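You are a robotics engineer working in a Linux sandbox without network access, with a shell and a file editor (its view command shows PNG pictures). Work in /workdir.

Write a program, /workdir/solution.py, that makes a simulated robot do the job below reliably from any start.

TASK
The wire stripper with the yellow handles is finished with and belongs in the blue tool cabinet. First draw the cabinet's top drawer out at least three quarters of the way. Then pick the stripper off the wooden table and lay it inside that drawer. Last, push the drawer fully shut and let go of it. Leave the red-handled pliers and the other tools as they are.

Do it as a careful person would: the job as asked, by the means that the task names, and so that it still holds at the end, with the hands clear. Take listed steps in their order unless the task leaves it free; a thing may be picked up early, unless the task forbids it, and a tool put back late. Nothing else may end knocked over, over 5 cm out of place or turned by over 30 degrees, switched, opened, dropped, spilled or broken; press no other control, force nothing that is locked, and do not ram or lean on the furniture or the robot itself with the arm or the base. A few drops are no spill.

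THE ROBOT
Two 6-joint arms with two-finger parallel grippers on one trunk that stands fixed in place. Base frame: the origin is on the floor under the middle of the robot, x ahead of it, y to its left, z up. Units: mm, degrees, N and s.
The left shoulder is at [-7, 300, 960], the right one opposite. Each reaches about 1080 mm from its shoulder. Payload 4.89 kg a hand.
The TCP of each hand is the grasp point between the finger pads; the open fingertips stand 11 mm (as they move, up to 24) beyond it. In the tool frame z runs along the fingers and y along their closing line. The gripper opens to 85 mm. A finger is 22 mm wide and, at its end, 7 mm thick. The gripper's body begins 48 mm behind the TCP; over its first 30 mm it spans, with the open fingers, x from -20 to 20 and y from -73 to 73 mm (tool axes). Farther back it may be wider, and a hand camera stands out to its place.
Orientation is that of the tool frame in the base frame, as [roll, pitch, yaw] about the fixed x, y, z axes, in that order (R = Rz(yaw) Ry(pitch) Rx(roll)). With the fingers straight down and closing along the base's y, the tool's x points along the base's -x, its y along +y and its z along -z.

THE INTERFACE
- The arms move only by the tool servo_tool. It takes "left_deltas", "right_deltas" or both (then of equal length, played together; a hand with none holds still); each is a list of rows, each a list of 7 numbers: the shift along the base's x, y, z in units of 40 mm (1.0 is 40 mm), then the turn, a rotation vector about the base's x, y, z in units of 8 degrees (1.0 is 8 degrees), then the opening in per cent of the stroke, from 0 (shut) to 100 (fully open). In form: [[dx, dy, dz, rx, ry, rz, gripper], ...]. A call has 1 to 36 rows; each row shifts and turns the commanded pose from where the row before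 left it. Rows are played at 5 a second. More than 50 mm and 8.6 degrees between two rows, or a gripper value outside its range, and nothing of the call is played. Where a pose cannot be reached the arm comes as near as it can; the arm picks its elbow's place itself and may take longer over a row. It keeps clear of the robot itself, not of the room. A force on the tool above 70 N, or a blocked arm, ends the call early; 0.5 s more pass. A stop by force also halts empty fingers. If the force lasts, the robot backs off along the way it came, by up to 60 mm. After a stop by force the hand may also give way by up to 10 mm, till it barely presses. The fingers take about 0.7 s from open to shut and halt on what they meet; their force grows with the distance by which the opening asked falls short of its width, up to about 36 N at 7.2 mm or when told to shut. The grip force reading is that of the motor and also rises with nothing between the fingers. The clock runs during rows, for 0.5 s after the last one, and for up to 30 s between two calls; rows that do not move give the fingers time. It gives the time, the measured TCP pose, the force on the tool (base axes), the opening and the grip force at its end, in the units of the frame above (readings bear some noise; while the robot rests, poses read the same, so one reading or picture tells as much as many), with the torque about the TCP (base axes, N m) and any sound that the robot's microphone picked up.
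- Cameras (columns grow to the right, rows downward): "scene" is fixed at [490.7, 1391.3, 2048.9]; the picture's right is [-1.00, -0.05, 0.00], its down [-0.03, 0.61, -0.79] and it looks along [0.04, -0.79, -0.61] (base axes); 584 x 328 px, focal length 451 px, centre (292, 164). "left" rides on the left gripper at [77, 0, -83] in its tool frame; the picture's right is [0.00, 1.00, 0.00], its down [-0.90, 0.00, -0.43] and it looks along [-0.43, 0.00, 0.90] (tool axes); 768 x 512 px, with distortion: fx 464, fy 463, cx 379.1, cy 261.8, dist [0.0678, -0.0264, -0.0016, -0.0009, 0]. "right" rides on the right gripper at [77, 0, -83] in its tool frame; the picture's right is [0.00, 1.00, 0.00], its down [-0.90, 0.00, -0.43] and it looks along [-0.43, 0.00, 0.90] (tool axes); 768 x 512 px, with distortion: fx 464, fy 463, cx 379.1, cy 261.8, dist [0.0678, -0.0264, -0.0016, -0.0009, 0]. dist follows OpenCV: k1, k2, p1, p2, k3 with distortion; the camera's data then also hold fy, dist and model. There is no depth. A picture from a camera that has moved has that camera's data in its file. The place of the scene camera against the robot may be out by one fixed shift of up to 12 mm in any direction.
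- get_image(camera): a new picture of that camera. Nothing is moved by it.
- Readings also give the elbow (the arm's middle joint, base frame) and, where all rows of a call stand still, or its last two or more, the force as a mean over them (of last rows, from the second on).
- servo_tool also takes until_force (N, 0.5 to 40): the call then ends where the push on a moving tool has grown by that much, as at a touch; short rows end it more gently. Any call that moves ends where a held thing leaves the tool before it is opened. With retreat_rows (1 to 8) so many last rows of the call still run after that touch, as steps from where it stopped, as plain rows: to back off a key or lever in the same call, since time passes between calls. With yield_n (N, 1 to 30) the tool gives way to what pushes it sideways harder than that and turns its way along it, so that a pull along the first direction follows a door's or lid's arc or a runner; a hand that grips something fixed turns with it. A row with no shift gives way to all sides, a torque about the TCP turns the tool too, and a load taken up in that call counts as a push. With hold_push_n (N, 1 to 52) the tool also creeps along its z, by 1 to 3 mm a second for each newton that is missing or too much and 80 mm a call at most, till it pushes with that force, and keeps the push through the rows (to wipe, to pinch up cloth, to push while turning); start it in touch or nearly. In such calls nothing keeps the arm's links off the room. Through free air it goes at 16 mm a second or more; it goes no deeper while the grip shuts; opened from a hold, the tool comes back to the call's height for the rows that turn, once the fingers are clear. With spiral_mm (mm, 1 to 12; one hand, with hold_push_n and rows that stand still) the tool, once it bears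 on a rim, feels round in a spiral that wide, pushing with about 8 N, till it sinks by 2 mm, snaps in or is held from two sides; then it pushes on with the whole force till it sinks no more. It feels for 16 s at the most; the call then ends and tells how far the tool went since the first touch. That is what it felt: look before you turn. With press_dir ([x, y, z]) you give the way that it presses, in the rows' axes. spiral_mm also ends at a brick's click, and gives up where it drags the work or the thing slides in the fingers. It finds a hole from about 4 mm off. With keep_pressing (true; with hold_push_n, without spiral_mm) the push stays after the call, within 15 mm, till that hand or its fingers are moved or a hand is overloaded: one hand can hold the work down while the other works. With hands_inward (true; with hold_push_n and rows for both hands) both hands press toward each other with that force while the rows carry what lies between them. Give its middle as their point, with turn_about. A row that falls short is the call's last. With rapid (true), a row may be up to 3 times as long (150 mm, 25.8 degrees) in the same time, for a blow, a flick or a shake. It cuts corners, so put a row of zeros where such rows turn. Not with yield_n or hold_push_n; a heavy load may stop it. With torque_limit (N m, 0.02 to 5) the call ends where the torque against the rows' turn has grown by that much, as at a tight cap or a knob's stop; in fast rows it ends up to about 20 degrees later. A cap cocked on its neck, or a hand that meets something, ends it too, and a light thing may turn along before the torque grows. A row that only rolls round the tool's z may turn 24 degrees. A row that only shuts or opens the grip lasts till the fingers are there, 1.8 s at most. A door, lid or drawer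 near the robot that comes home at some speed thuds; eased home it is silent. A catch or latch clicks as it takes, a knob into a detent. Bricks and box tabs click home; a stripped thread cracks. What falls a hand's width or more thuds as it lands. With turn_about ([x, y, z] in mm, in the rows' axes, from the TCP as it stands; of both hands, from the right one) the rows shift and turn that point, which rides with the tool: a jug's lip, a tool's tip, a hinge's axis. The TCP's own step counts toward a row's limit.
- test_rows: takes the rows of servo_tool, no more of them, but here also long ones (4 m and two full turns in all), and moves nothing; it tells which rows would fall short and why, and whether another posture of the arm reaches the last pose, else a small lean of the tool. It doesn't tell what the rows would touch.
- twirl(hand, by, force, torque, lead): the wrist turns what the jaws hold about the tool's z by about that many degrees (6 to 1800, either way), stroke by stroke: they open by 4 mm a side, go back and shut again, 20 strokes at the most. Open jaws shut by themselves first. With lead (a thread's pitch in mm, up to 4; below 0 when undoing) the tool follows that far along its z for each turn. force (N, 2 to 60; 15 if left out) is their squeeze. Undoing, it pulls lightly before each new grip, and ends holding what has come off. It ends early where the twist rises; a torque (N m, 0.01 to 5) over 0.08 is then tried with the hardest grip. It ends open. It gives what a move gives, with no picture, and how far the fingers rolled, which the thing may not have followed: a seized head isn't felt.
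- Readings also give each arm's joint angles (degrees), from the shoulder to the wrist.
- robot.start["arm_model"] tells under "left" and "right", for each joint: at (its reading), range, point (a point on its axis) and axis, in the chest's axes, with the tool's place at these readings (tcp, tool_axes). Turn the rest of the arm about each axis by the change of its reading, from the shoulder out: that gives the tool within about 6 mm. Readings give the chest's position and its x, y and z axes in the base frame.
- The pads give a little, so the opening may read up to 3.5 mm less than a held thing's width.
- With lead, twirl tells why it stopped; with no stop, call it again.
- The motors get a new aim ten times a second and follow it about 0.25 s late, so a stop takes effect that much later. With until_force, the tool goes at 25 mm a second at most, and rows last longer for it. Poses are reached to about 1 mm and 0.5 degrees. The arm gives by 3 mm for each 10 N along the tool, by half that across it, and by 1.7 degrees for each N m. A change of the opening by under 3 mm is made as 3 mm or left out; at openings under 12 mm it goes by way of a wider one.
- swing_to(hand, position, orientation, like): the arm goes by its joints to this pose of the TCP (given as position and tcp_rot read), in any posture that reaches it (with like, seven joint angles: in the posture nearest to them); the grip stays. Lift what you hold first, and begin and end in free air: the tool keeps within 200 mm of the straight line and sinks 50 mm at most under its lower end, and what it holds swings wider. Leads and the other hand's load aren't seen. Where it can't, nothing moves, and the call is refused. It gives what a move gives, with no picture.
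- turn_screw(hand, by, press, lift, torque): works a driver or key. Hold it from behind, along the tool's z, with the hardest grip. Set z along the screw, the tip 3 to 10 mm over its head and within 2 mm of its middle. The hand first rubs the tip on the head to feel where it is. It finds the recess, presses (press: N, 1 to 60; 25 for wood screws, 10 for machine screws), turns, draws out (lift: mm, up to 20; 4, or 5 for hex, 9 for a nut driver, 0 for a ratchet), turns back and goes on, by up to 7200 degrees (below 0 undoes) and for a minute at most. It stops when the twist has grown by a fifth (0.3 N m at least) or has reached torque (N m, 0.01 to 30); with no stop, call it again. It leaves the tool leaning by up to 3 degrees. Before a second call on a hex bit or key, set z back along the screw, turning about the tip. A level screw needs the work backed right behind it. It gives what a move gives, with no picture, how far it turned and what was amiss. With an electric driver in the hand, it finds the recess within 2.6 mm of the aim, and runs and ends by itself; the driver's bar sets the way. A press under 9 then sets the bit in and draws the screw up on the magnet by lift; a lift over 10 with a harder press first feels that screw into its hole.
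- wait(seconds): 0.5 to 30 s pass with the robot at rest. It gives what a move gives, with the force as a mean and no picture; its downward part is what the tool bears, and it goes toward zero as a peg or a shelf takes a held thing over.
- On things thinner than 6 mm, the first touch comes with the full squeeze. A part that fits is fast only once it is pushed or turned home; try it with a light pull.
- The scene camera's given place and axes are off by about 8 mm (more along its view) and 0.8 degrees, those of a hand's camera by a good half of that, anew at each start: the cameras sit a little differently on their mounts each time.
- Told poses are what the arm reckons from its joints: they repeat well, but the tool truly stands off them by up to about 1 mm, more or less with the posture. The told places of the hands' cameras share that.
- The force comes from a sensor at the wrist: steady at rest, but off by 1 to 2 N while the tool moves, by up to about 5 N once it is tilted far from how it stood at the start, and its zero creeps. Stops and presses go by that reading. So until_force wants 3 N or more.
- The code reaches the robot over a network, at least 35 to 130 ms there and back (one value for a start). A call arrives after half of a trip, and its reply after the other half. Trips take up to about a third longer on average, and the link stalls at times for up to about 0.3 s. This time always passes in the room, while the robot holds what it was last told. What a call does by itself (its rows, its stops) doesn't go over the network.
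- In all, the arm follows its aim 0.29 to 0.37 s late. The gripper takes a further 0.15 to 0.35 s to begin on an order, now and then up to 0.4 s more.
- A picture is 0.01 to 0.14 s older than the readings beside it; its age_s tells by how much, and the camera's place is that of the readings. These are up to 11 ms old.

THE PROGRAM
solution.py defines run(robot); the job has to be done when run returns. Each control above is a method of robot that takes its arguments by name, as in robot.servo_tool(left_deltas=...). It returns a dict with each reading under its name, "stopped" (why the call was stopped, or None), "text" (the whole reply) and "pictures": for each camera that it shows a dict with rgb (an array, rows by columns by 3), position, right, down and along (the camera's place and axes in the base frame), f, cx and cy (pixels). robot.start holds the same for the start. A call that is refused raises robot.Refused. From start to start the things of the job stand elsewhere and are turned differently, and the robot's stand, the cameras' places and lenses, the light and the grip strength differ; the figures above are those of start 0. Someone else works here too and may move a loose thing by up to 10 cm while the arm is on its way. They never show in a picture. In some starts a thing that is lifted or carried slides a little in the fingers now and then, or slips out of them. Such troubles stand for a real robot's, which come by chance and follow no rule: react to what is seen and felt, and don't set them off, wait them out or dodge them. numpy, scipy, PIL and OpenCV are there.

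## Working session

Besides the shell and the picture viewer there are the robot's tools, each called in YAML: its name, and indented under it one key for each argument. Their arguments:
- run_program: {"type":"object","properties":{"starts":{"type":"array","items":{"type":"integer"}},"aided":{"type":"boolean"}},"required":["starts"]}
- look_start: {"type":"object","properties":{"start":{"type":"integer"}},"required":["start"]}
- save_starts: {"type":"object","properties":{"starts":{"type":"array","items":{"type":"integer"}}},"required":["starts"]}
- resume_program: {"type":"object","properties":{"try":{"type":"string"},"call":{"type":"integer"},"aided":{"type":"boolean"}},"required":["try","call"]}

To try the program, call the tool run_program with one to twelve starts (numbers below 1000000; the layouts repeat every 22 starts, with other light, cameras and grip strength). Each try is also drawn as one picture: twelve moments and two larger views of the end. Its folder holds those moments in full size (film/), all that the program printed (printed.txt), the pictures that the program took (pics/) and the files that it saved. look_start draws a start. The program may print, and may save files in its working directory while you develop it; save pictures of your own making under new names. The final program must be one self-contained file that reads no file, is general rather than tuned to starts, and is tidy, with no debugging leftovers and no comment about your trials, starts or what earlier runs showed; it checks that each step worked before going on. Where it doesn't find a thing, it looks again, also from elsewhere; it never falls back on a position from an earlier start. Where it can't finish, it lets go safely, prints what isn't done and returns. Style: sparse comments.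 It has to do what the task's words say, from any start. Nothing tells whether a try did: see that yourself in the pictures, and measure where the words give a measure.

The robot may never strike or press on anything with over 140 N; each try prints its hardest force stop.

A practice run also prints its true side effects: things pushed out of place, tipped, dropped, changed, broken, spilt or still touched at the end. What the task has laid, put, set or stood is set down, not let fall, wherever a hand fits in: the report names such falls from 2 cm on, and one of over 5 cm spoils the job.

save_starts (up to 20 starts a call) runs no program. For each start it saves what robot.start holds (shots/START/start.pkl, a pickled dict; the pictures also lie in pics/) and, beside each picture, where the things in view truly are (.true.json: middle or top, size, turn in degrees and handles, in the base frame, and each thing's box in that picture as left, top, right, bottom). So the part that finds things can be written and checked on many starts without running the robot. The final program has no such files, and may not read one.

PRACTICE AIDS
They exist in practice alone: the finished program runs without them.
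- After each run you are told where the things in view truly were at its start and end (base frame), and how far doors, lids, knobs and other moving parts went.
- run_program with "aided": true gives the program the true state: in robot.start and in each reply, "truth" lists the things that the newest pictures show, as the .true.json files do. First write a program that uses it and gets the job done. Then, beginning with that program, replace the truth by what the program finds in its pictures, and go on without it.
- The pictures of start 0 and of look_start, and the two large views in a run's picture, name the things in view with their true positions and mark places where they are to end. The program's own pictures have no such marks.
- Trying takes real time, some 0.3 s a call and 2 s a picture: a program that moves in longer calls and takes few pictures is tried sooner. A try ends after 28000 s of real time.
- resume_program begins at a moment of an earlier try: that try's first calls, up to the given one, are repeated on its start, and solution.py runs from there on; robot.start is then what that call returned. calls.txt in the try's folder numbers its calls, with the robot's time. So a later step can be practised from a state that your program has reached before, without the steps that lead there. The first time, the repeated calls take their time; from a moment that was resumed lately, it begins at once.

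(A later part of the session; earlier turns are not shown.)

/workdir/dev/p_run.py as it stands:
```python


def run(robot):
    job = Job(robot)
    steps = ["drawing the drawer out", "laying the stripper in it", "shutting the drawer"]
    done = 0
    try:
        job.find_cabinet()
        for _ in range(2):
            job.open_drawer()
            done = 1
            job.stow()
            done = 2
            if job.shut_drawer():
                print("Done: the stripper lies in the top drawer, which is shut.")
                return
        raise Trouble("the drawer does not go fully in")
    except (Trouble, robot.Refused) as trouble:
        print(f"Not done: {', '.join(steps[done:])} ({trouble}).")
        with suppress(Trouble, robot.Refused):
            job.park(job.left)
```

```bash
cd /workdir/dev; ls; cat build.sh; cat p_head.py p_kin.py p_cam.py
```

```text
base.py
build.sh
c14.png
c19.png
c20.png
c22.png
c25.png
c28.png
c33.png
c9.png
ed.py
geo.py
kin.py
lg.sh
m.png
m_left.png
m_right.png
m_scene.png
mont.py
names.py
p_arm.py
p_cam.py
p_head.py
p_job1.old
p_job1.py
p_job2.old
p_job2.py
p_kin.py
p_log.py
p_run.good
p_run.py
p_see.py
p_test.py
sol_v1.py
sol_v2.py
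sol_v3.py
t1.py
t10.py
t19.py
t2.py
t3.py
t4.py
t5.py
t6.py
t7.py
t8.py
t9.py
t_common.py
t_kin.py
t_plan.py
#!/bin/sh
cd /workdir/dev; cat p_head.py p_kin.py p_cam.py p_see.py p_arm.py p_job1.py p_job2.py p_log.py p_run.py > ../solution.py; python3 names.py; python3 -m py_compile ../solution.py
"""Put the yellow-handled wire stripper away in the top drawer of the blue tool cabinet."""
from collections import namedtuple
from contextlib import suppress
from copy import deepcopy
from itertools import combinations, product

import cv2
import numpy as np
from scipy.ndimage import binary_erosion, binary_opening, distance_transform_edt, label, median_filter
from scipy.optimize import minimize
from scipy.spatial.transform import Rotation

# Cabinet, in mm from the floor under the middle of the pulls' lips: inward, leftward, up.
FRONT, DEPTH, HALF_WIDTH, BOTTOM, TOP = 33.0, 490.0, 340.0, 133.0, 977.0
PULL_TOPS = (350.0, 553.0, 646.5, 740.0, 833.5, 927.0)
PULL_HALF, LIP = 290.0, 23.0
RIM = 10.0

TRAVEL, WALL, INSIDE_HALF, DRAWER_FLOOR = 375.0, 52.0, 294.0, 852.0
PULL_Z, DRAW = PULL_TOPS[-1] - LIP / 2, 308.0
TABLE_TOP, CLEAR_Z = 760.0, 1025.0
STROKE = 85.0
CAMERA = np.array([77.0, 0.0, -83.0])
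GRIP_LENGTH, GRIP_WIDTH, GRIP_RADIUS = 70.0, 14.0, 96.0
CELL = 2.0
GRIP_LEVEL, FINGER_REACH, AJAR = 8.0, 24.0, 30.0
FINGERS = np.array(list(product((-6, 6), (-22, -12, 12, 22), [0])), float)
KNUCKLES = np.array(list(product((-20, 20), (-56, 56), [0])), float)
UP = np.array([0.0, 0.0, 1.0])

Grip = namedtuple("Grip", "score middle way")
Grasp = namedtuple("Grasp", "p R middle way shapes")


def unit(v):
    v = np.asarray(v, float)
    return v / np.linalg.norm(v)


def heading(deg):
    return np.array([np.cos(np.radians(deg)), np.sin(np.radians(deg)), 0.0])


def wrap(deg):
    return (deg + 180.0) % 360.0 - 180.0


def turn(axis, deg):
    return Rotation.from_rotvec(unit(axis) * np.radians(deg)).as_matrix()


def tool_frame(z, x):
    z = unit(z)
    x = unit(x - z * (x @ z))
    return np.column_stack([x, np.cross(z, x), z])


def facing(yaw, tilt=0.0):
    """Fingers down, leaning by tilt toward yaw; the camera looks toward yaw."""
    t = np.radians(tilt)
    return tool_frame(heading(yaw) * np.sin(t) - UP * np.cos(t), -heading(yaw) * np.cos(t) - UP * np.sin(t))


class Kinematics:
    """Closed-form inverse kinematics of one arm, and spheres that wrap its links."""

    def __init__(self, start, hand):
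        model = start["arm_model"][hand]
        chest = np.array(start["chest position"])
        joints = [0, 1, 3, 4, 5, 6]
        points = np.vstack([np.array(model["point"])[joints], model["tcp"]]) + chest
        axes = np.array(model["axis"])[joints]
        for i, angle in enumerate(np.array(model["at"])[joints]):
            back = turn(axes[i], -angle)
            points[i + 1:] = (points[i + 1:] - points[i]) @ back.T + points[i]
            axes[i + 1:] = axes[i + 1:] @ back.T
        self.limits = np.array(model["range"])[joints]
        self.base = points[0]
        self.side = np.sign(points[1, 1] - points[0, 1])
        self.shoulder_out = abs(points[1, 1] - points[0, 1])
        self.wrist_out = abs(points[4, 1] - points[0, 1])
        self.upper = points[2, 2] - points[1, 2]
        self.fore = points[3, 2] - points[2, 2]
        self.wrist = points[5, 0] - points[4, 0]
        self.tool = abs(points[6, 1] - points[4, 1])

    def solve(self, p, R, flip=False):
        """Joint angles for a tool pose, with the wrist over or flipped; None if out of reach."""
        x, z = R[:, 0], R[:, 2]
        d = p - self.tool * z - self.base
        rho = np.hypot(d[0], d[1])
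        if rho < self.wrist_out + 40:
            return None
        yaw = np.degrees(np.arctan2(d[1], d[0]) - self.side * np.arcsin(self.wrist_out / rho))
        ahead, across = heading(yaw), heading(yaw + 90)
        sign = -1 if flip else 1
        a = sign * np.cross(z, across)
        if np.linalg.norm(a) < 0.05:
            return None
        a = unit(a)
        r, h = (d - self.wrist * a) @ ahead, d[2] - self.wrist * a[2]
        c = (r * r + h * h - self.upper ** 2 - self.fore ** 2) / (2 * self.upper * self.fore)
        if abs(c) > 1:
            return None
        bend = np.arccos(c)
        lift = np.arctan2(r, h) - np.arctan2(self.fore * np.sin(bend), self.upper + self.fore * c)
        pitch = np.degrees(lift + bend - np.arctan2(-a[2], a @ ahead))
        sweep = sign * np.arccos(np.clip(self.side * (z @ across), -1, 1))
        roll = np.arctan2(self.side * (np.cross(x, a) @ z), -a @ x)
        return np.array([wrap(self.side * yaw), np.degrees(lift), np.degrees(bend),
                         (pitch + 76) % 360 - 76, np.degrees(sweep), np.degrees(roll)])

    def slack(self, q):
        """Degrees left to a joint's end or to a folded or straight elbow or wrist."""
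        return min((q - self.limits[:, 0]).min(), (self.limits[:, 1] - q).min(),
                   157 - q[2], q[2] - 15, abs(q[4]) - 10, 2 * (154 - abs(q[4])))

    def spheres(self, q):
        """Centres and radii, from the shoulder to the hand's camera."""
        ahead, across = heading(self.side * q[0]), heading(self.side * q[0] + 90)
        out = self.side * across
        lift, fore, pitch, sweep, roll = np.radians([q[1], q[1] + q[2], q[1] + q[2] - q[3], q[4], self.side * q[5]])
        elbow = self.base + self.upper * (np.sin(lift) * ahead + np.cos(lift) * UP)
        fore_end = elbow + self.fore * (np.sin(fore) * ahead + np.cos(fore) * UP)
        knuckle = fore_end + self.wrist_out * out
        a = np.cos(pitch) * ahead - np.sin(pitch) * UP
        w = knuckle + self.wrist * a
        z = np.cos(sweep) * out + np.sin(sweep) * np.cross(across, a)
        x = -np.cos(roll) * a - np.sin(roll) * np.cross(z, a)
        p = w + self.tool * z
        housing = (self.shoulder_out + 10) * out
        links = [(self.base, self.base + housing, 62, 3),
                 (self.base + self.shoulder_out * out, elbow + self.shoulder_out * out, 52, 7),
                 (elbow, elbow + housing, 62, 3),
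                 (elbow, fore_end, 45, 8),
                 (fore_end - 15 * out, knuckle, 44, 4),
                 (knuckle - 15 * a, w, 44, 3),
                 (w - 15 * z, p - 115 * z, 42, 4),
                 (p + 80 * x - 88 * z, p - 48 * x - 105 * z, 24, 2)]
        return (np.vstack([np.linspace(u, v, n) for u, v, _, n in links]),
                np.concatenate([[radius] * n for _, _, radius, n in links]))


def gap_to_box(spheres, low, high):
    centres, radii = spheres
    d = np.maximum(np.array(low) - centres, centres - np.array(high))
    return (np.linalg.norm(d.clip(0), axis=1) + d.max(1).clip(None, 0) - radii).min()


def gap_between(a, b):
    return (np.linalg.norm(a[0][:, None] - b[0], axis=2) - a[1][:, None] - b[1]).min()


def gap_to_robot(spheres, other_arm):
    centres, radii = spheres
    head = np.vstack([np.linspace([-56, 0, 800], [-35, 0, 1450], 18), [-10, 0, 1560]]), np.array([40] * 18 + [110])
    return min(gap_to_box((centres[3:], radii[3:]), [-115, -560, 0], [185, 560, 800]),
               gap_between(spheres, head), gap_between(spheres, other_arm),
               gap_between((centres[25:], radii[25:]), (centres[:10], radii[:10])))


def tone(rgb):
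    """From 0 for red to nearly 1 for yellow."""
    return (rgb[..., 1] - rgb[..., 2]) / (abs(rgb[..., 0] - rgb[..., 2]) + 6)


class View:
    """A picture without lens distortion, and the camera that took it."""

    def __init__(self, picture, shift=(0.0, 0.0, 0.0)):
        self.K = np.array([[picture["f"], 0, picture["cx"]],
                           [0, picture.get("fy", picture["f"]), picture["cy"]], [0, 0, 1.0]])
        rgb = np.ascontiguousarray(picture["rgb"])
        if picture.get("dist") is not None:
            rgb = cv2.undistort(rgb, self.K, np.array(picture["dist"], float))
        self.rgb = rgb.astype(np.float32)
        strength = (self.rgb[..., 0] - self.rgb[..., 2]) / (self.rgb[..., 0] + 30)
        self.yellow = np.clip((tone(self.rgb) - 0.66) / 0.1, 0, 1) * np.clip((strength - 0.2) / 0.1, 0, 1)
        self.axes = np.array([picture["right"], picture["down"], picture["along"]], float)
        self.position = np.array(picture["position"], float) + np.asarray(shift) @ self.axes

    def project(self, points):
        q = (points - self.position) @ self.axes.T
        return q[..., :2] / np.maximum(q[..., 2:], 20.0) * np.diag(self.K)[:2] + self.K[:2, 2]

    def rays(self, pixels):
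        flat = (np.asarray(pixels, float) - self.K[:2, 2]) / np.diag(self.K)[:2]
        return flat @ self.axes[:2] + self.axes[2]

    def on_level(self, pixels, z):
        rays = self.rays(pixels)
        return self.position + rays * (z - self.position[2]) / np.minimum(rays[..., 2:], -1e-3)

    def sample(self, points, image=None):
        """Pixel values at a grid of places; zero outside the picture."""
        uv = self.project(points).astype(np.float32)
        return cv2.remap(self.rgb if image is None else image, uv[..., 0], uv[..., 1], cv2.INTER_LINEAR)


def mount_error(view, tcp, R):
    """Shift of a hand camera, in its own axes, from where the grey sides of the open fingers show."""
    side, middle, tip, heel = 11.0, 46.75, 7.3, -27.5
    ys, zs = np.arange(-70, 70, 0.1), np.arange(-40, 22, 0.2)
    Z, Y = np.meshgrid(zs, ys, indexing="ij")
    grey = np.log(view.sample(tcp + np.stack([np.full_like(Y, side), Y, Z], -1) @ R.T).mean(2) + 10)
    profile = grey[(zs > -19) & (zs < -7)].mean(0)
    rise = np.roll(profile, -4) - np.roll(profile, 4)
    strip = np.roll(rise, 25) - np.roll(rise, -26)
    columns = [np.argmax(np.where(abs(ys - s * middle) < 16, strip, -9)) for s in (-1, 1)]
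    scale = (ys[columns[1]] - ys[columns[0]]) / (2 * middle)
    if strip[columns].min() < 0.5 or abs(scale - 1) > 0.25:
        return np.zeros(3)
    ends = np.zeros(len(zs))
    length = round((tip - heel) * scale / 0.2)
    for column, s in zip(columns, (-1, 1)):
        pad = grey[:, column - s * 40 - 8:column - s * 40 + 8].mean(1)
        metal = grey[:, column - 12:column + 12].mean(1)
        ends += np.clip(np.roll(pad, -3) - np.roll(pad, 3), 0, 0.8)
        ends += np.roll(np.clip(np.roll(metal, -2) - np.roll(metal, 2), 0, 0.4), length)
    seen_tip = zs[np.argmax(np.where(abs(zs - tip) < 11, ends, -9))]
    x, y, z = R.T @ (view.position - tcp)
    error = np.array([(x - side) * (1 / scale - 1), -y - (ys[columns].mean() - y) / scale,
                      tip - z - (seen_tip - z) / scale])
    return view.axes @ R @ error


def box_corners(x0, x1, y0, y1, z0, z1):
    return list(product((x0, x1), (y0, y1), (z0, z1)))


class Cabinet:
    def __init__(self, x, y, yaw):
        self.origin, self.yaw = np.array([x, y, 0.0]), yaw
        self.axes = np.column_stack([heading(yaw), heading(yaw + 90), UP])
        self.inward = self.axes[:, 0]

    def to_base(self, points):
        return self.origin + np.asarray(points, float) @ self.axes.T

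    def to_local(self, points):
        return (points - self.origin) @ self.axes

    def blue_parts(self, view, shape, scale, slide=0.0):
        """The pixels of a view, reduced by scale, that would show blue paint."""
        top = PULL_TOPS[-1]
        parts = [(box_corners(0, FRONT, -PULL_HALF, PULL_HALF, z - LIP, z), 0) for z in PULL_TOPS[:-1]]
        if slide > 0:
            parts += [(box_corners(FRONT - slide, FRONT, -302, 302, DRAWER_FLOOR, top - 8), 0),
                      (box_corners(FRONT - slide, WALL - slide, -316, 316, top - 1, top), 1),
                      (box_corners(FRONT - slide, FRONT - slide, -316, 316, top - 90, top), 1)]
        parts.append((box_corners(-slide, -slide, -PULL_HALF, PULL_HALF, top - LIP, top), 0))
        parts.append((box_corners(-slide, FRONT - slide, -PULL_HALF, PULL_HALF, top - 3, top), 0))
        body = [(box_corners(FRONT, DEPTH, -HALF_WIDTH, HALF_WIDTH, BOTTOM, TOP), 1),
                (box_corners(FRONT + RIM, DEPTH - RIM, RIM - HALF_WIDTH, HALF_WIDTH - RIM, TOP, TOP), 0)]
        parts = body + parts if self.to_local(view.position)[0] < FRONT else parts + body
        pixels = (view.project(self.to_base([corners for corners, _ in parts])) + 0.5) * scale - 0.5
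        mask = np.zeros(shape, np.uint8)
        for corners, (_, paint) in zip(np.round(pixels * 16).astype(np.int32), parts):
            cv2.fillConvexPoly(mask, cv2.convexHull(corners), paint, cv2.LINE_8, 4)
        return mask


def blue_evidence(view, scale):
    """1 for blue, below 0 for another colour, 0 where it is too dark to tell."""
    rgb = cv2.GaussianBlur(view.rgb, (0, 0), 0.7)
    blue = np.clip(((rgb[..., 2] - rgb[..., 0]) / (rgb[..., 2] + rgb[..., 0] + 8) - 0.22) / 0.18, 0, 1)
    lit = np.clip((rgb.max(2) - 20) / 40, 0, 1)
    return cv2.resize(blue - 0.6 * (1 - blue) * lit, None, fx=scale, fy=scale, interpolation=cv2.INTER_AREA)


def blue_match(cabinet, views, evidence, scale, slide=0.0):
    return sum(float((cabinet.blue_parts(v, e.shape, scale, slide) * e).sum()) for v, e in zip(views, evidence))


def rough_cabinets(views, evidence, scale):
    """Poses on a grid at which most rays through blue pixels meet the cabinet's body."""
    origins, rays = [], []
    for view, e in zip(views, evidence):
        pixels = np.argwhere(e > 0.7)[:, ::-1]
        pixels = pixels[::len(pixels) // 80 + 1]
        rays.append(view.rays((pixels + 0.5) / scale - 0.5))
        origins.append(np.tile(view.position, (len(pixels), 1)))
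    origins, rays = np.vstack(origins), np.vstack(rays)
    places = np.array(list(product(range(0, 1250, 30), range(-1000, 1001, 30), [0])), float)
    low, high = np.array([FRONT - 20, -HALF_WIDTH - 20, BOTTOM]), np.array([DEPTH + 20, HALF_WIDTH + 20, TOP])
    poses, hits = [], []
    for yaw in np.arange(-105, 106, 7.5):
        cabinet = Cabinet(0, 0, yaw)
        near = places[places @ cabinet.inward > 350]
        start = cabinet.to_local(origins)[None] - cabinet.to_local(near)[:, None]
        along = rays @ cabinet.axes + 1e-9
        a, b = (low - start) / along, (high - start) / along
        enter = np.minimum(a, b).max(2)
        entry = start + enter[..., None] * along
        on_mat = (entry[..., 2] > TOP - 1) & (entry > low + 60)[..., :2].all(2) & (entry < high - 60)[..., :2].all(2)
        hits.append(((enter < np.maximum(a, b).min(2)) & (enter > 0) & ~on_mat).sum(1))
        poses.append(np.column_stack([near[:, :2], np.full(len(near), yaw)]))
    return np.vstack(poses)[np.argsort(-np.concatenate(hits))[:400]]


def fit_cabinet(views):
    """The cabinet whose blue parts match the views best, and the share of blue that it explains."""
    def refine(pose, scale, step):
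        def cost(p):
            return -blue_match(Cabinet(*p), views, evidence[scale], scale)
        simplex = np.vstack([pose, pose + np.diag([step, step, step / 6])])
        return minimize(cost, pose, method="Nelder-Mead",
                        options=dict(initial_simplex=simplex, xatol=step / 60, fatol=np.inf, maxfev=150))

    evidence = {scale: [blue_evidence(view, scale) for view in views] for scale in (0.25, 1.0)}
    total = sum(e.clip(0).sum() for e in evidence[1.0])
    if total < 2000:
        return None, 0.0
    poses = sorted(rough_cabinets(views, evidence[0.25], 0.25),
                   key=lambda p: -blue_match(Cabinet(*p), views, evidence[0.25], 0.25))
    best = min((refine(pose, 0.25, 25) for pose in poses[:12]), key=lambda fit: fit.fun)
    for step in (10, 4):
        best = refine(best.x, 1.0, step)
    return Cabinet(*best.x), -best.fun / total
```

```bash
cd /workdir/dev; cat p_see.py p_arm.py
```

```text
def patch(xs, ys, z=0.0):
    return np.stack([*np.meshgrid(xs, ys, indexing="ij"), np.full((len(xs), len(ys)), z)], -1)


def square(half):
    span = np.arange(-half, half + 1, CELL)
    return patch(span, span)


def grip_kernel(yaw):
    """Weights on a small square that answer with 1 to a yellow grip and with 0 to an even ground."""
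    along, across = (abs(square(48) @ heading(yaw + angle)) for angle in (0, 90))
    outside = np.maximum(along - GRIP_LENGTH / 2, across - GRIP_WIDTH / 2)
    core, ring = outside < 0, (outside >= 0) & (outside < 8)
    kernel = cv2.GaussianBlur(core / core.sum() - ring / ring.sum(), (0, 0), 1.0)
    return kernel / kernel[core].sum()


def fit_grip(views, middle, way):
    """The nearest yellow grip. One view leaves its height and slope as given."""
    kernel = grip_kernel(0)[:, 14:-14]
    offsets = square(48)[:, 14:-14, :2]
    side = unit(np.cross(UP, way))

    def pose(change):
        x, y, yaw, z, slope = np.pad(change, (0, 5 - len(change)))
        return middle + [x, y, z], unit(way + (yaw * side + slope * np.cross(way, side)) / 35)

    def cost(change):
        at, along = pose(change)
        seen = [view.sample(at + offsets @ [along, unit(np.cross(along, at - view.position))], view.yellow)
                for view in views]
        steep = abs(along[2])
        return 0.05 * np.sqrt(steep) + 0.6 * max(steep - 0.6, 0) - (np.mean(seen, 0) * kernel).sum()

    def refine(change, step):
        simplex = np.vstack([change, change + step * np.eye(len(change))])
        return minimize(cost, change, method="Nelder-Mead", options=dict(initial_simplex=simplex, xatol=0.1)).x

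    guesses = [np.zeros(3)] if len(views) == 1 else np.outer([0, -15, 15], [0, 0, 0, 0, 1.0])
    change = refine(min((refine(guess, 7) for guess in guesses), key=cost), 3)
    return Grip(-cost(change), *pose(change))


def find_grips(views, centre, half):
    """The yellow grips over a level square; each one found is wiped from the views before the next is sought."""
    views, grips = deepcopy(views), []
    places, yaws = centre + square(half), range(0, 180, 10)
    heights = [0] if len(views) == 1 else range(0, 110, 15)
    kernels = [grip_kernel(yaw) for yaw in yaws]
    for _ in range(4):
        yellows = [np.median([view.sample(places + z * UP, view.yellow) for view in views], 0) for z in heights]
        scores = np.array([[cv2.filter2D(yellow, -1, kernel, borderType=cv2.BORDER_CONSTANT) for kernel in kernels]
                           for yellow in yellows])
        if scores.max() < 0.2:
            break
        z, yaw, row, column = np.unravel_index(scores.argmax(), scores.shape)
        grip = fit_grip(views, places[row, column] + heights[z] * UP, heading(yaws[yaw]))
        DBG('fit', grip.score * 100, grip.middle, grip.way * 100)
        for view in views:
            ends = view.project(grip.middle + np.outer([-30, 30], grip.way)).round().astype(int).tolist()
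            cv2.line(view.yellow, *ends, 0, int(22 * view.K[0, 0] / np.linalg.norm(grip.middle - view.position)) + 1)
        if grip.score > 0.5:
            grips.append(grip)
    return grips


class Stripper:
    """Two grips that point away from one pivot."""

    def __init__(self, middles, ways):
        self.middles, self.ways = np.array(middles), np.array(ways)
        pivots = self.middles - GRIP_RADIUS * self.ways
        self.pivot, self.misfit = pivots.mean(0), np.linalg.norm(pivots[0] - pivots[1])
        self.centre = (self.pivot + self.middles.sum(0)) / 3
        ends = self.middles + (GRIP_LENGTH - GRIP_WIDTH) / 2 * self.ways
        self.arms = np.array([np.linspace(self.pivot - 22 * way, end, 14) for way, end in zip(self.ways, ends)])
        self.spine = self.arms.reshape(-1, 3)

    def levelled(self, i, swing):
        """As it would lie flat about grip i, with the loose hinge swung on by some degrees."""
        way = unit(self.ways[i] * [1, 1, 0])
        angle = np.copysign(np.degrees(np.arccos(self.ways[0] @ self.ways[1])), np.cross(way, self.ways[1 - i])[2])
        ways = np.array([way, turn(UP, angle + swing) @ way])
        return Stripper(self.middles[i] + GRIP_RADIUS * (ways - way), ways)


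def pair_up(grips):
    """The stripper that two of the grips make, or None. A clear grip vouches for a half-hidden one."""
    pairs = []
    for a, b in combinations(grips, 2):
        stripper = min((Stripper([a.middle, b.middle], [s * a.way, t * b.way]) for s in (1, -1) for t in (1, -1)),
                       key=lambda option: option.misfit)
        clear = any(grip.score > 0.8 and abs(grip.way[2]) < 0.6 for grip in (a, b))
        if clear and stripper.misfit < 55 and stripper.ways[0] @ stripper.ways[1] > -0.55:
            pairs.append((a.score + b.score - stripper.misfit / 200, stripper))
    return max(pairs, key=lambda pair: pair[0])[1] if pairs else None


class Surface:
    """A level grid that tells where there is ground, and how far it is to anything but the stripper."""

    def __init__(self, view, places, level, ground, taken, stripper):
        if stripper:
            spine = view.on_level(view.project(stripper.spine), places[0, 0, 2])
            taken = taken & (np.linalg.norm(places[..., None, :] - spine, axis=-1).min(-1) > 13)
        self.places, self.level, self.ground = places, level, np.pad(ground, 1)
        self.steps = np.array([places[1, 0], places[0, 1]]) - places[0, 0]
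        self.distance = CELL * distance_transform_edt(~np.pad(taken, 1, constant_values=True)) - CELL / 2

    def cells(self, points):
        cells = np.round((points - self.places[0, 0]) @ self.steps.T / CELL ** 2).astype(int) + 1
        return tuple(np.moveaxis(cells.clip(0, np.array(self.distance.shape) - 1), -1, 0))

    def room(self, points):
        return self.distance[self.cells(points)]

    def bears(self, points):
        return self.ground[self.cells(points)]


def map_table(view, stripper):
    """Whatever is not wood-coloured is in the way, as far as the table top goes."""
    places = np.array([*stripper.centre[:2], TABLE_TOP + GRIP_LEVEL]) + square(180)
    rgb = view.sample(places)
    glow = np.where(abs(tone(rgb) - 0.47) < 0.23, rgb[..., 0] - rgb[..., 2], 0)
    wood = binary_opening(glow >= 0.5 * np.percentile(glow, 90), iterations=2)
    top = np.zeros(wood.shape, np.uint8)
    cv2.fillConvexPoly(top, cv2.convexHull(cv2.findNonZero(wood.astype(np.uint8))), 1)
    return Surface(view, places, TABLE_TOP, top > 0, binary_erosion(top, iterations=2) & ~wood, stripper)


def map_drawer(view, cabinet, slide, stripper):
    """Whatever differs from the floor to its sides and is larger than a stain is in the way, as is all unseen."""
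    places = cabinet.to_base(patch(np.arange(WALL - slide, 0, CELL), np.arange(-INSIDE_HALF, INSIDE_HALF, CELL),
                                   DRAWER_FLOOR + 12))
    light = np.log(median_filter(view.sample(places, cv2.GaussianBlur(view.rgb, (0, 0), 0.8)), (5, 5, 1)) + 8)
    contrast = light - median_filter(light, (1, 75, 1))
    taken = ((contrast > 0.28) | (contrast < -0.6)).any(2)
    taken[:5] = False
    labels, _ = label(taken)
    taken &= np.bincount(labels.ravel())[labels] * CELL ** 2 > 200
    unseen = view.sample(places, np.ones(view.rgb.shape[:2], np.float32)) < 0.5
    unseen[:5] = False
    return Surface(view, places, DRAWER_FLOOR, ~unseen, taken | unseen, stripper)


class Trouble(Exception):
    """A step did not work."""


class OutOfReach(Trouble):
    """A move was not begun."""


def eased(distance, step):
    """Shares of a way, one a row, that gather speed and lose it again."""
    rows = 1
    while True:
        speeds = np.minimum(np.minimum(np.arange(rows) + 0.7, np.arange(rows)[::-1] + 0.7) / 3, 1)
        if speeds.sum() * step >= distance:
            return np.cumsum(speeds) / speeds.sum()
        rows += 1


class Arm:
    def __init__(self, robot, hand, readings):
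        self.robot, self.hand, self.readings = robot, hand, readings
        self.kin = Kinematics(robot.start, hand)
        self.opening = 100.0
        self.shift = mount_error(View(robot.start["pictures"][hand]), self.p, self.R)
        self.rest = np.array([370.0, -self.kin.side * 500, 1300.0]), facing(0)

    def read(self, name):
        return np.array(self.readings[f"{self.hand}_{name}"], float)

    @property
    def p(self):
        return self.read("position")

    @property
    def R(self):
        return Rotation.from_euler("xyz", self.read("tcp_rot"), degrees=True).as_matrix()

    @property
    def q(self):
        return np.delete(self.read("joint angles"), 2)

    @property
    def gap(self):
        return float(self.read("finger_gap"))

    @property
    def holding(self):
        return self.opening == 0 and self.gap > 5

    def look(self):
        return View(self.robot.get_image(camera=self.hand)["pictures"][self.hand], self.shift)

    def play(self, shifts, turns=None, **options):
        """Plays rows of shifts (mm) and turns (degrees); returns why they stopped, or None."""
        turns = np.zeros_like(shifts) if turns is None else turns
        rows = np.column_stack([shifts / 40, turns / 8, np.full(len(shifts), self.opening)]).tolist()
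        for i in range(0, len(rows), 36):
            reply = self.robot.servo_tool(**{f"{self.hand}_deltas": rows[i:i + 36]}, **options)
            self.readings.update(reply)
            LOG(self, options, reply)
            if reply["stopped"]:
                return reply["stopped"]
        return None

    def slide(self, way, step, **options):
        """Shifts the commanded pose, so that it also serves in contact."""
        shares = np.diff(eased(np.linalg.norm(way), step), prepend=0)
        return self.play(np.outer(shares, way), **options)

    def feel(self, way, force, step=4.0):
        rows = int(np.linalg.norm(way) / step) + 1
        return self.play(np.tile(way / rows, (rows, 1)), until_force=force)

    def lower(self, z, force):
        """Feels its way down to z, the last part slowly."""
        return (self.p[2] > z + 20 and self.feel((z + 16 - self.p[2]) * UP, force)
                or self.feel((z - self.p[2]) * UP, force, 1.5))

    def grip(self, width):
        self.opening = float(np.clip(100 * width / STROKE, 0, 100))
        return self.play(np.zeros((4, 3)))

    def route(self, p, R, step):
        """Poses along a straight line, rolling the way round that the wrist allows."""
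        p0, R0 = self.p, self.R
        lean = Rotation.align_vectors([R[:, 2]], [R0[:, 2]])[0]
        x, y, _ = (lean.as_matrix() @ R0).T @ R[:, 0]
        short = np.arctan2(y, x)
        for roll in (short, short - np.copysign(2 * np.pi, short)):
            angle = np.degrees(np.hypot(roll, lean.magnitude()))
            shares = eased(max(np.linalg.norm(p - p0), angle * max(6.0, step / 8)), step)
            poses = [(p0 + t * (p - p0), Rotation.from_rotvec(t * lean.as_rotvec()) * Rotation.from_matrix(R0)
                      * Rotation.from_rotvec(t * roll * UP)) for t in [0, *shares]]
            qs = [self.kin.solve(at, turned.as_matrix(), self.q[4] < 0) for at, turned in poses]
            if all(q is not None and self.kin.slack(q) > -1 for q in qs[1:]) and qs[0] is not None:
                if np.abs(np.diff(qs, axis=0)).max() < 60:
                    return poses
        raise OutOfReach(f"the {self.hand} hand has no straight way to {np.round(p)}")

    def go(self, p, R=None, step=45.0):
        poses = self.route(np.asarray(p, float), self.R if R is None else R, step)
        turns = [(b * a.inv()).as_rotvec(degrees=True) for (_, a), (_, b) in zip(poses, poses[1:])]
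        stopped = self.play(np.diff([at for at, _ in poses], axis=0), np.array(turns))
        if stopped or np.linalg.norm(self.p - p) > 8:
            raise Trouble(f"the {self.hand} hand did not get to {np.round(p)}: {stopped}")

    def over(self, p, R, z):
        """The highest place over p, up to z, that the hand reaches with ease."""
        for height in np.arange(z, p[2], -20):
            q = self.kin.solve(np.array([*p[:2], height]), R, self.q[4] < 0)
            if q is not None and self.kin.slack(q) > 5:
                return np.array([*p[:2], height])
        return p

    def rise(self, z, step=45.0):
        top = self.over(self.p, self.R, z)
        if top[2] > self.p[2] + 8:
            self.go(top, step=step)

    def travel(self, p, R, step=45.0):
        """Up, across and down."""
        level = max(CLEAR_Z, self.p[2] - 100, p[2] - 100)
        self.rise(level, step)
        top = self.over(p, R, level)
        self.go(top, R, step)
        if top[2] > p[2]:
            self.go(p, R, step)

    def swing(self, p, R, flip):
        q = self.kin.solve(p, R, flip)
        if q is None:
            return False
        try:
            reply = self.robot.swing_to(hand=self.hand, position=p.tolist(), like=np.insert(q, 2, 0).tolist(),
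                                        orientation=Rotation.from_matrix(R).as_euler("xyz", degrees=True).tolist())
        except self.robot.Refused as e:
            print('REFUSED', e)
            return False
        self.readings.update(reply)
        LOG(self, 'swing', reply)
        return not reply["stopped"] and np.linalg.norm(self.p - p) < 8 and (self.q[4] < 0) == flip
```

```bash
cd /workdir/dev; cat p_job1.py
```

```text
class Job:
    def __init__(self, robot):
        self.robot = robot
        readings = dict(robot.start)
        self.left, self.right = Arm(robot, "left", readings), Arm(robot, "right", readings)
        self.cabinet, self.cabinet_views = None, []
        self.puller = self.pull_grip = self.pull_R = None
        self.slide = 0.0
        self.last_seen, self.missed, self.avoided = [], [], []

    def room(self, arm, p, R, flip=False, slide=None):
        """Least clearance in mm of an arm at a pose, with joint slack counted in; the other arm rests."""
        q = arm.kin.solve(p, R, flip)
        if q is None:
            return -np.inf
        other = self.right if arm is self.left else self.left
        spheres = arm.kin.spheres(q)
        local = self.cabinet.to_local(spheres[0]), spheres[1]
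        slide = self.slide if slide is None else slide
        return min(3 * arm.kin.slack(q), gap_to_robot(spheres, other.kin.spheres(other.kin.solve(*other.rest))),
                   2 * gap_to_box(local, [0, -HALF_WIDTH, 0], [DEPTH, HALF_WIDTH, TOP]),
                   2 * gap_to_box(local, [-slide, -320, DRAWER_FLOOR - 20], [0, 320, PULL_TOPS[-1]]))

    def park(self, arm):
        if arm.q[4] > 0:
            arm.travel(*arm.rest)
            return
        for height in (1200, 1280):
            arm.rise(height)
            for lower in (0, 80):
                if arm.swing(arm.rest[0] - lower * UP, arm.rest[1], False):
                    return
        raise Trouble(f"the {arm.hand} arm cannot turn its wrist back")

    def view_pose(self, arm, target, distance, yaw):
        """A free pose whose camera sees the target from that far, above the fingers in the picture."""
        for tilt, skew in sorted(product((0, 10, 20, 30), range(-60, 61, 20)), key=lambda c: 3 * c[0] + abs(c[1])):
            R = facing(yaw + skew, tilt)
            p = target - R @ (distance * unit([-0.33, 0, 1]) + CAMERA)
            if self.room(arm, p, R) > 30:
                return p, R
        raise OutOfReach(f"the {arm.hand} hand cannot look at {np.round(target)}")

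    def look_at(self, target, distance):
        arm = self.left
        pose = self.view_pose(arm, target, distance, self.cabinet.yaw)
        arm.rise(CLEAR_Z)
        arm.opening = 100.0
        arm.travel(*pose)
        return arm.look()

    def inspect(self, target, distance):
        """Views of a place from above it and from two points beside that."""
        views = [self.look_at(target, distance)]
        arm, p, R = self.left, self.left.p, self.left.R
        for offsets in ([(-55, -50), (55, -50), (-55, 50), (55, 50)], [(0, -105), (-30, -105), (0, 105)]):
            places = (p + self.cabinet.axes @ [*offset, 0] for offset in offsets)
            aside = next((at for at in places if self.room(arm, at, R) > 10), None)
            if aside is not None:
                with suppress(OutOfReach):
                    arm.go(aside, R)
                    views.append(arm.look())
        return views

    def find_cabinet(self):
        pictures, views = self.robot.start["pictures"], self.cabinet_views
        views += [View(pictures["scene"])] + [View(pictures[a.hand], a.shift) for a in (self.left, self.right)]
        self.cabinet, share = fit_cabinet(views)
        self.park(self.right)
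        for yaw in (0, 45, -45):
            if share > 0.3:
                break
            self.left.rise(1250)
            self.left.go([450, 150, 1250], facing(yaw, 15))
            views.append(self.left.look())
            self.cabinet, share = fit_cabinet(views)
        if share <= 0.3:
            raise Trouble("the cabinet was not found")

    def survey_cabinet(self, leftward):
        with suppress(OutOfReach):
            self.cabinet_views.append(self.look_at(self.cabinet.to_base([35, leftward, PULL_Z]), 430))
        self.cabinet, share = fit_cabinet(self.cabinet_views)
        DBG('cab', self.cabinet.origin, self.cabinet.yaw, share)
        self.park(self.left)

    def plan_pull(self):
        """The arm, the place along the pull and the level hand that leave most room all the way out."""
        def score(plan):
            arm, along, skew, side = plan
            R = self.level_hand(skew, side)
            worst = np.inf
            for inward, slide in ((8, 0), (-DRAW - 32, DRAW), (8 - DRAW, DRAW), (8 - DRAW / 2, DRAW / 2), (-55, 0)):
                worst = min(worst, self.room(arm, self.cabinet.to_base([inward, along, PULL_Z]), R, True, slide))
                if worst < 0:
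                    return worst
            for inward in (-55, -DRAW - 32):
                worst = min(worst, 2 * self.room(arm, self.cabinet.to_base([inward, along, 1200]), R, True))
            return min(worst, 55) - 0.5 * abs(skew) - 0.02 * abs(along)

        best = max(product((self.right, self.left), range(-240, 241, 60), range(-30, 31, 10), (1, -1)), key=score)
        DBG('plan', best[0].hand, best[1:], score(best))
        if score(best) < -10:
            raise Trouble("no arm can draw the drawer out")
        self.puller, along, skew, side = best
        self.pull_grip = self.cabinet.to_base([8, along, PULL_Z])
        self.pull_R = self.level_hand(skew, side)

    def level_hand(self, skew, side):
        return tool_frame(heading(self.cabinet.yaw + skew), side * heading(self.cabinet.yaw + skew + 90))

    def face_pull(self, back):
        """Brings the open hand before the pull, that far from where it will grip."""
        arm = self.puller
        before = self.pull_grip - (self.slide + back) * self.cabinet.inward
        arm.opening = 65.0
        if not any(arm.swing(np.array([*before[:2], z]), self.pull_R, True) for z in (1200, 1280, 1130)):
            raise Trouble("the arm cannot turn its wrist toward the drawer")
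        arm.go(before, self.pull_R)

    def touch_front(self):
        """Feels for the shut drawer's front, with a finger above and one below the pull."""
        arm, inward = self.puller, self.cabinet.inward
        self.face_pull(60)
        met = arm.feel(85 * inward, 5)
        reach = max((arm.p + arm.R @ [x, 0, 20] - self.cabinet.origin) @ inward for x in (-9, 9))
        DBG('touch', reach - FRONT)
        if not met or abs(reach - FRONT) > 18:
            raise Trouble("the drawer's front is not where it was seen")
        self.cabinet.origin += (reach - FRONT) * inward
        arm.slide(-6 * inward, 6)

    def return_to_pull(self):
        self.face_pull(40)
        self.puller.go(self.pull_grip - self.slide * self.cabinet.inward, self.pull_R, step=12)

    def clamp_pull(self):
        self.puller.grip(0)
        self.puller.play(np.zeros((3, 3)), yield_n=4)
        self.check_pull()

    def check_pull(self):
        if abs(self.puller.gap - LIP) > 5:
            raise Trouble("the fingers do not hold the pull")

    def measure_slide(self):
        self.slide = float((self.pull_grip - self.puller.p) @ self.cabinet.inward)
        self.check_pull()

    def leave_pull(self):
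        arm = self.puller
        arm.grip(55)
        with suppress(OutOfReach):
            arm.go(arm.p - 40 * self.cabinet.inward, step=20)
        self.park(arm)

    def draw(self):
        arm, inward = self.puller, self.cabinet.inward
        if self.slide:
            self.return_to_pull()
        else:
            self.touch_front()
        self.clamp_pull()
        self.pull_grip = arm.p + self.slide * inward
        if not arm.slide(-25 * inward, 4, yield_n=6):
            arm.slide((self.slide + 25 - DRAW) * inward, 16, yield_n=6)
        self.measure_slide()
        DBG('pulled', self.slide)
        if self.slide < 0.78 * TRAVEL:
            raise Trouble(f"the drawer came out by only {self.slide:.0f} mm")
        # The runners tell the cabinet's heading better than the pictures do.
        way, grip = self.pull_grip - arm.p, self.cabinet.to_local(self.pull_grip)
        self.cabinet = Cabinet(0, 0, np.degrees(np.arctan2(way[1], way[0])))
        self.cabinet.origin = self.pull_grip - self.cabinet.to_base(grip)

    def push(self):
        arm, inward = self.puller, self.cabinet.inward
        self.return_to_pull()
        self.clamp_pull()
        if self.slide < 30 or not arm.slide((self.slide - 25) * inward, 16, yield_n=6, until_force=25):
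            arm.feel(45 * inward, 28, 2.5)
        self.measure_slide()
        DBG('shut', self.slide)
        if self.slide > 3:
            raise Trouble(f"the drawer stands out by {self.slide:.0f} mm")

    def work_drawer(self, action):
        """Tells whether the action worked; either way the hand ends clear of the pull."""
        try:
            action()
        except Trouble as trouble:
            print(f"Setback: {trouble}.")
            return False
        finally:
            self.leave_pull()
        return True

    def open_drawer(self):
        for leftward in (120, -40, 240):
            if not self.slide:
                self.survey_cabinet(leftward)
                self.plan_pull()
            if self.work_drawer(self.draw):
                return
        raise Trouble("the drawer could not be drawn out")

    def shut_drawer(self):
        return self.work_drawer(self.push) or self.work_drawer(self.push)
```

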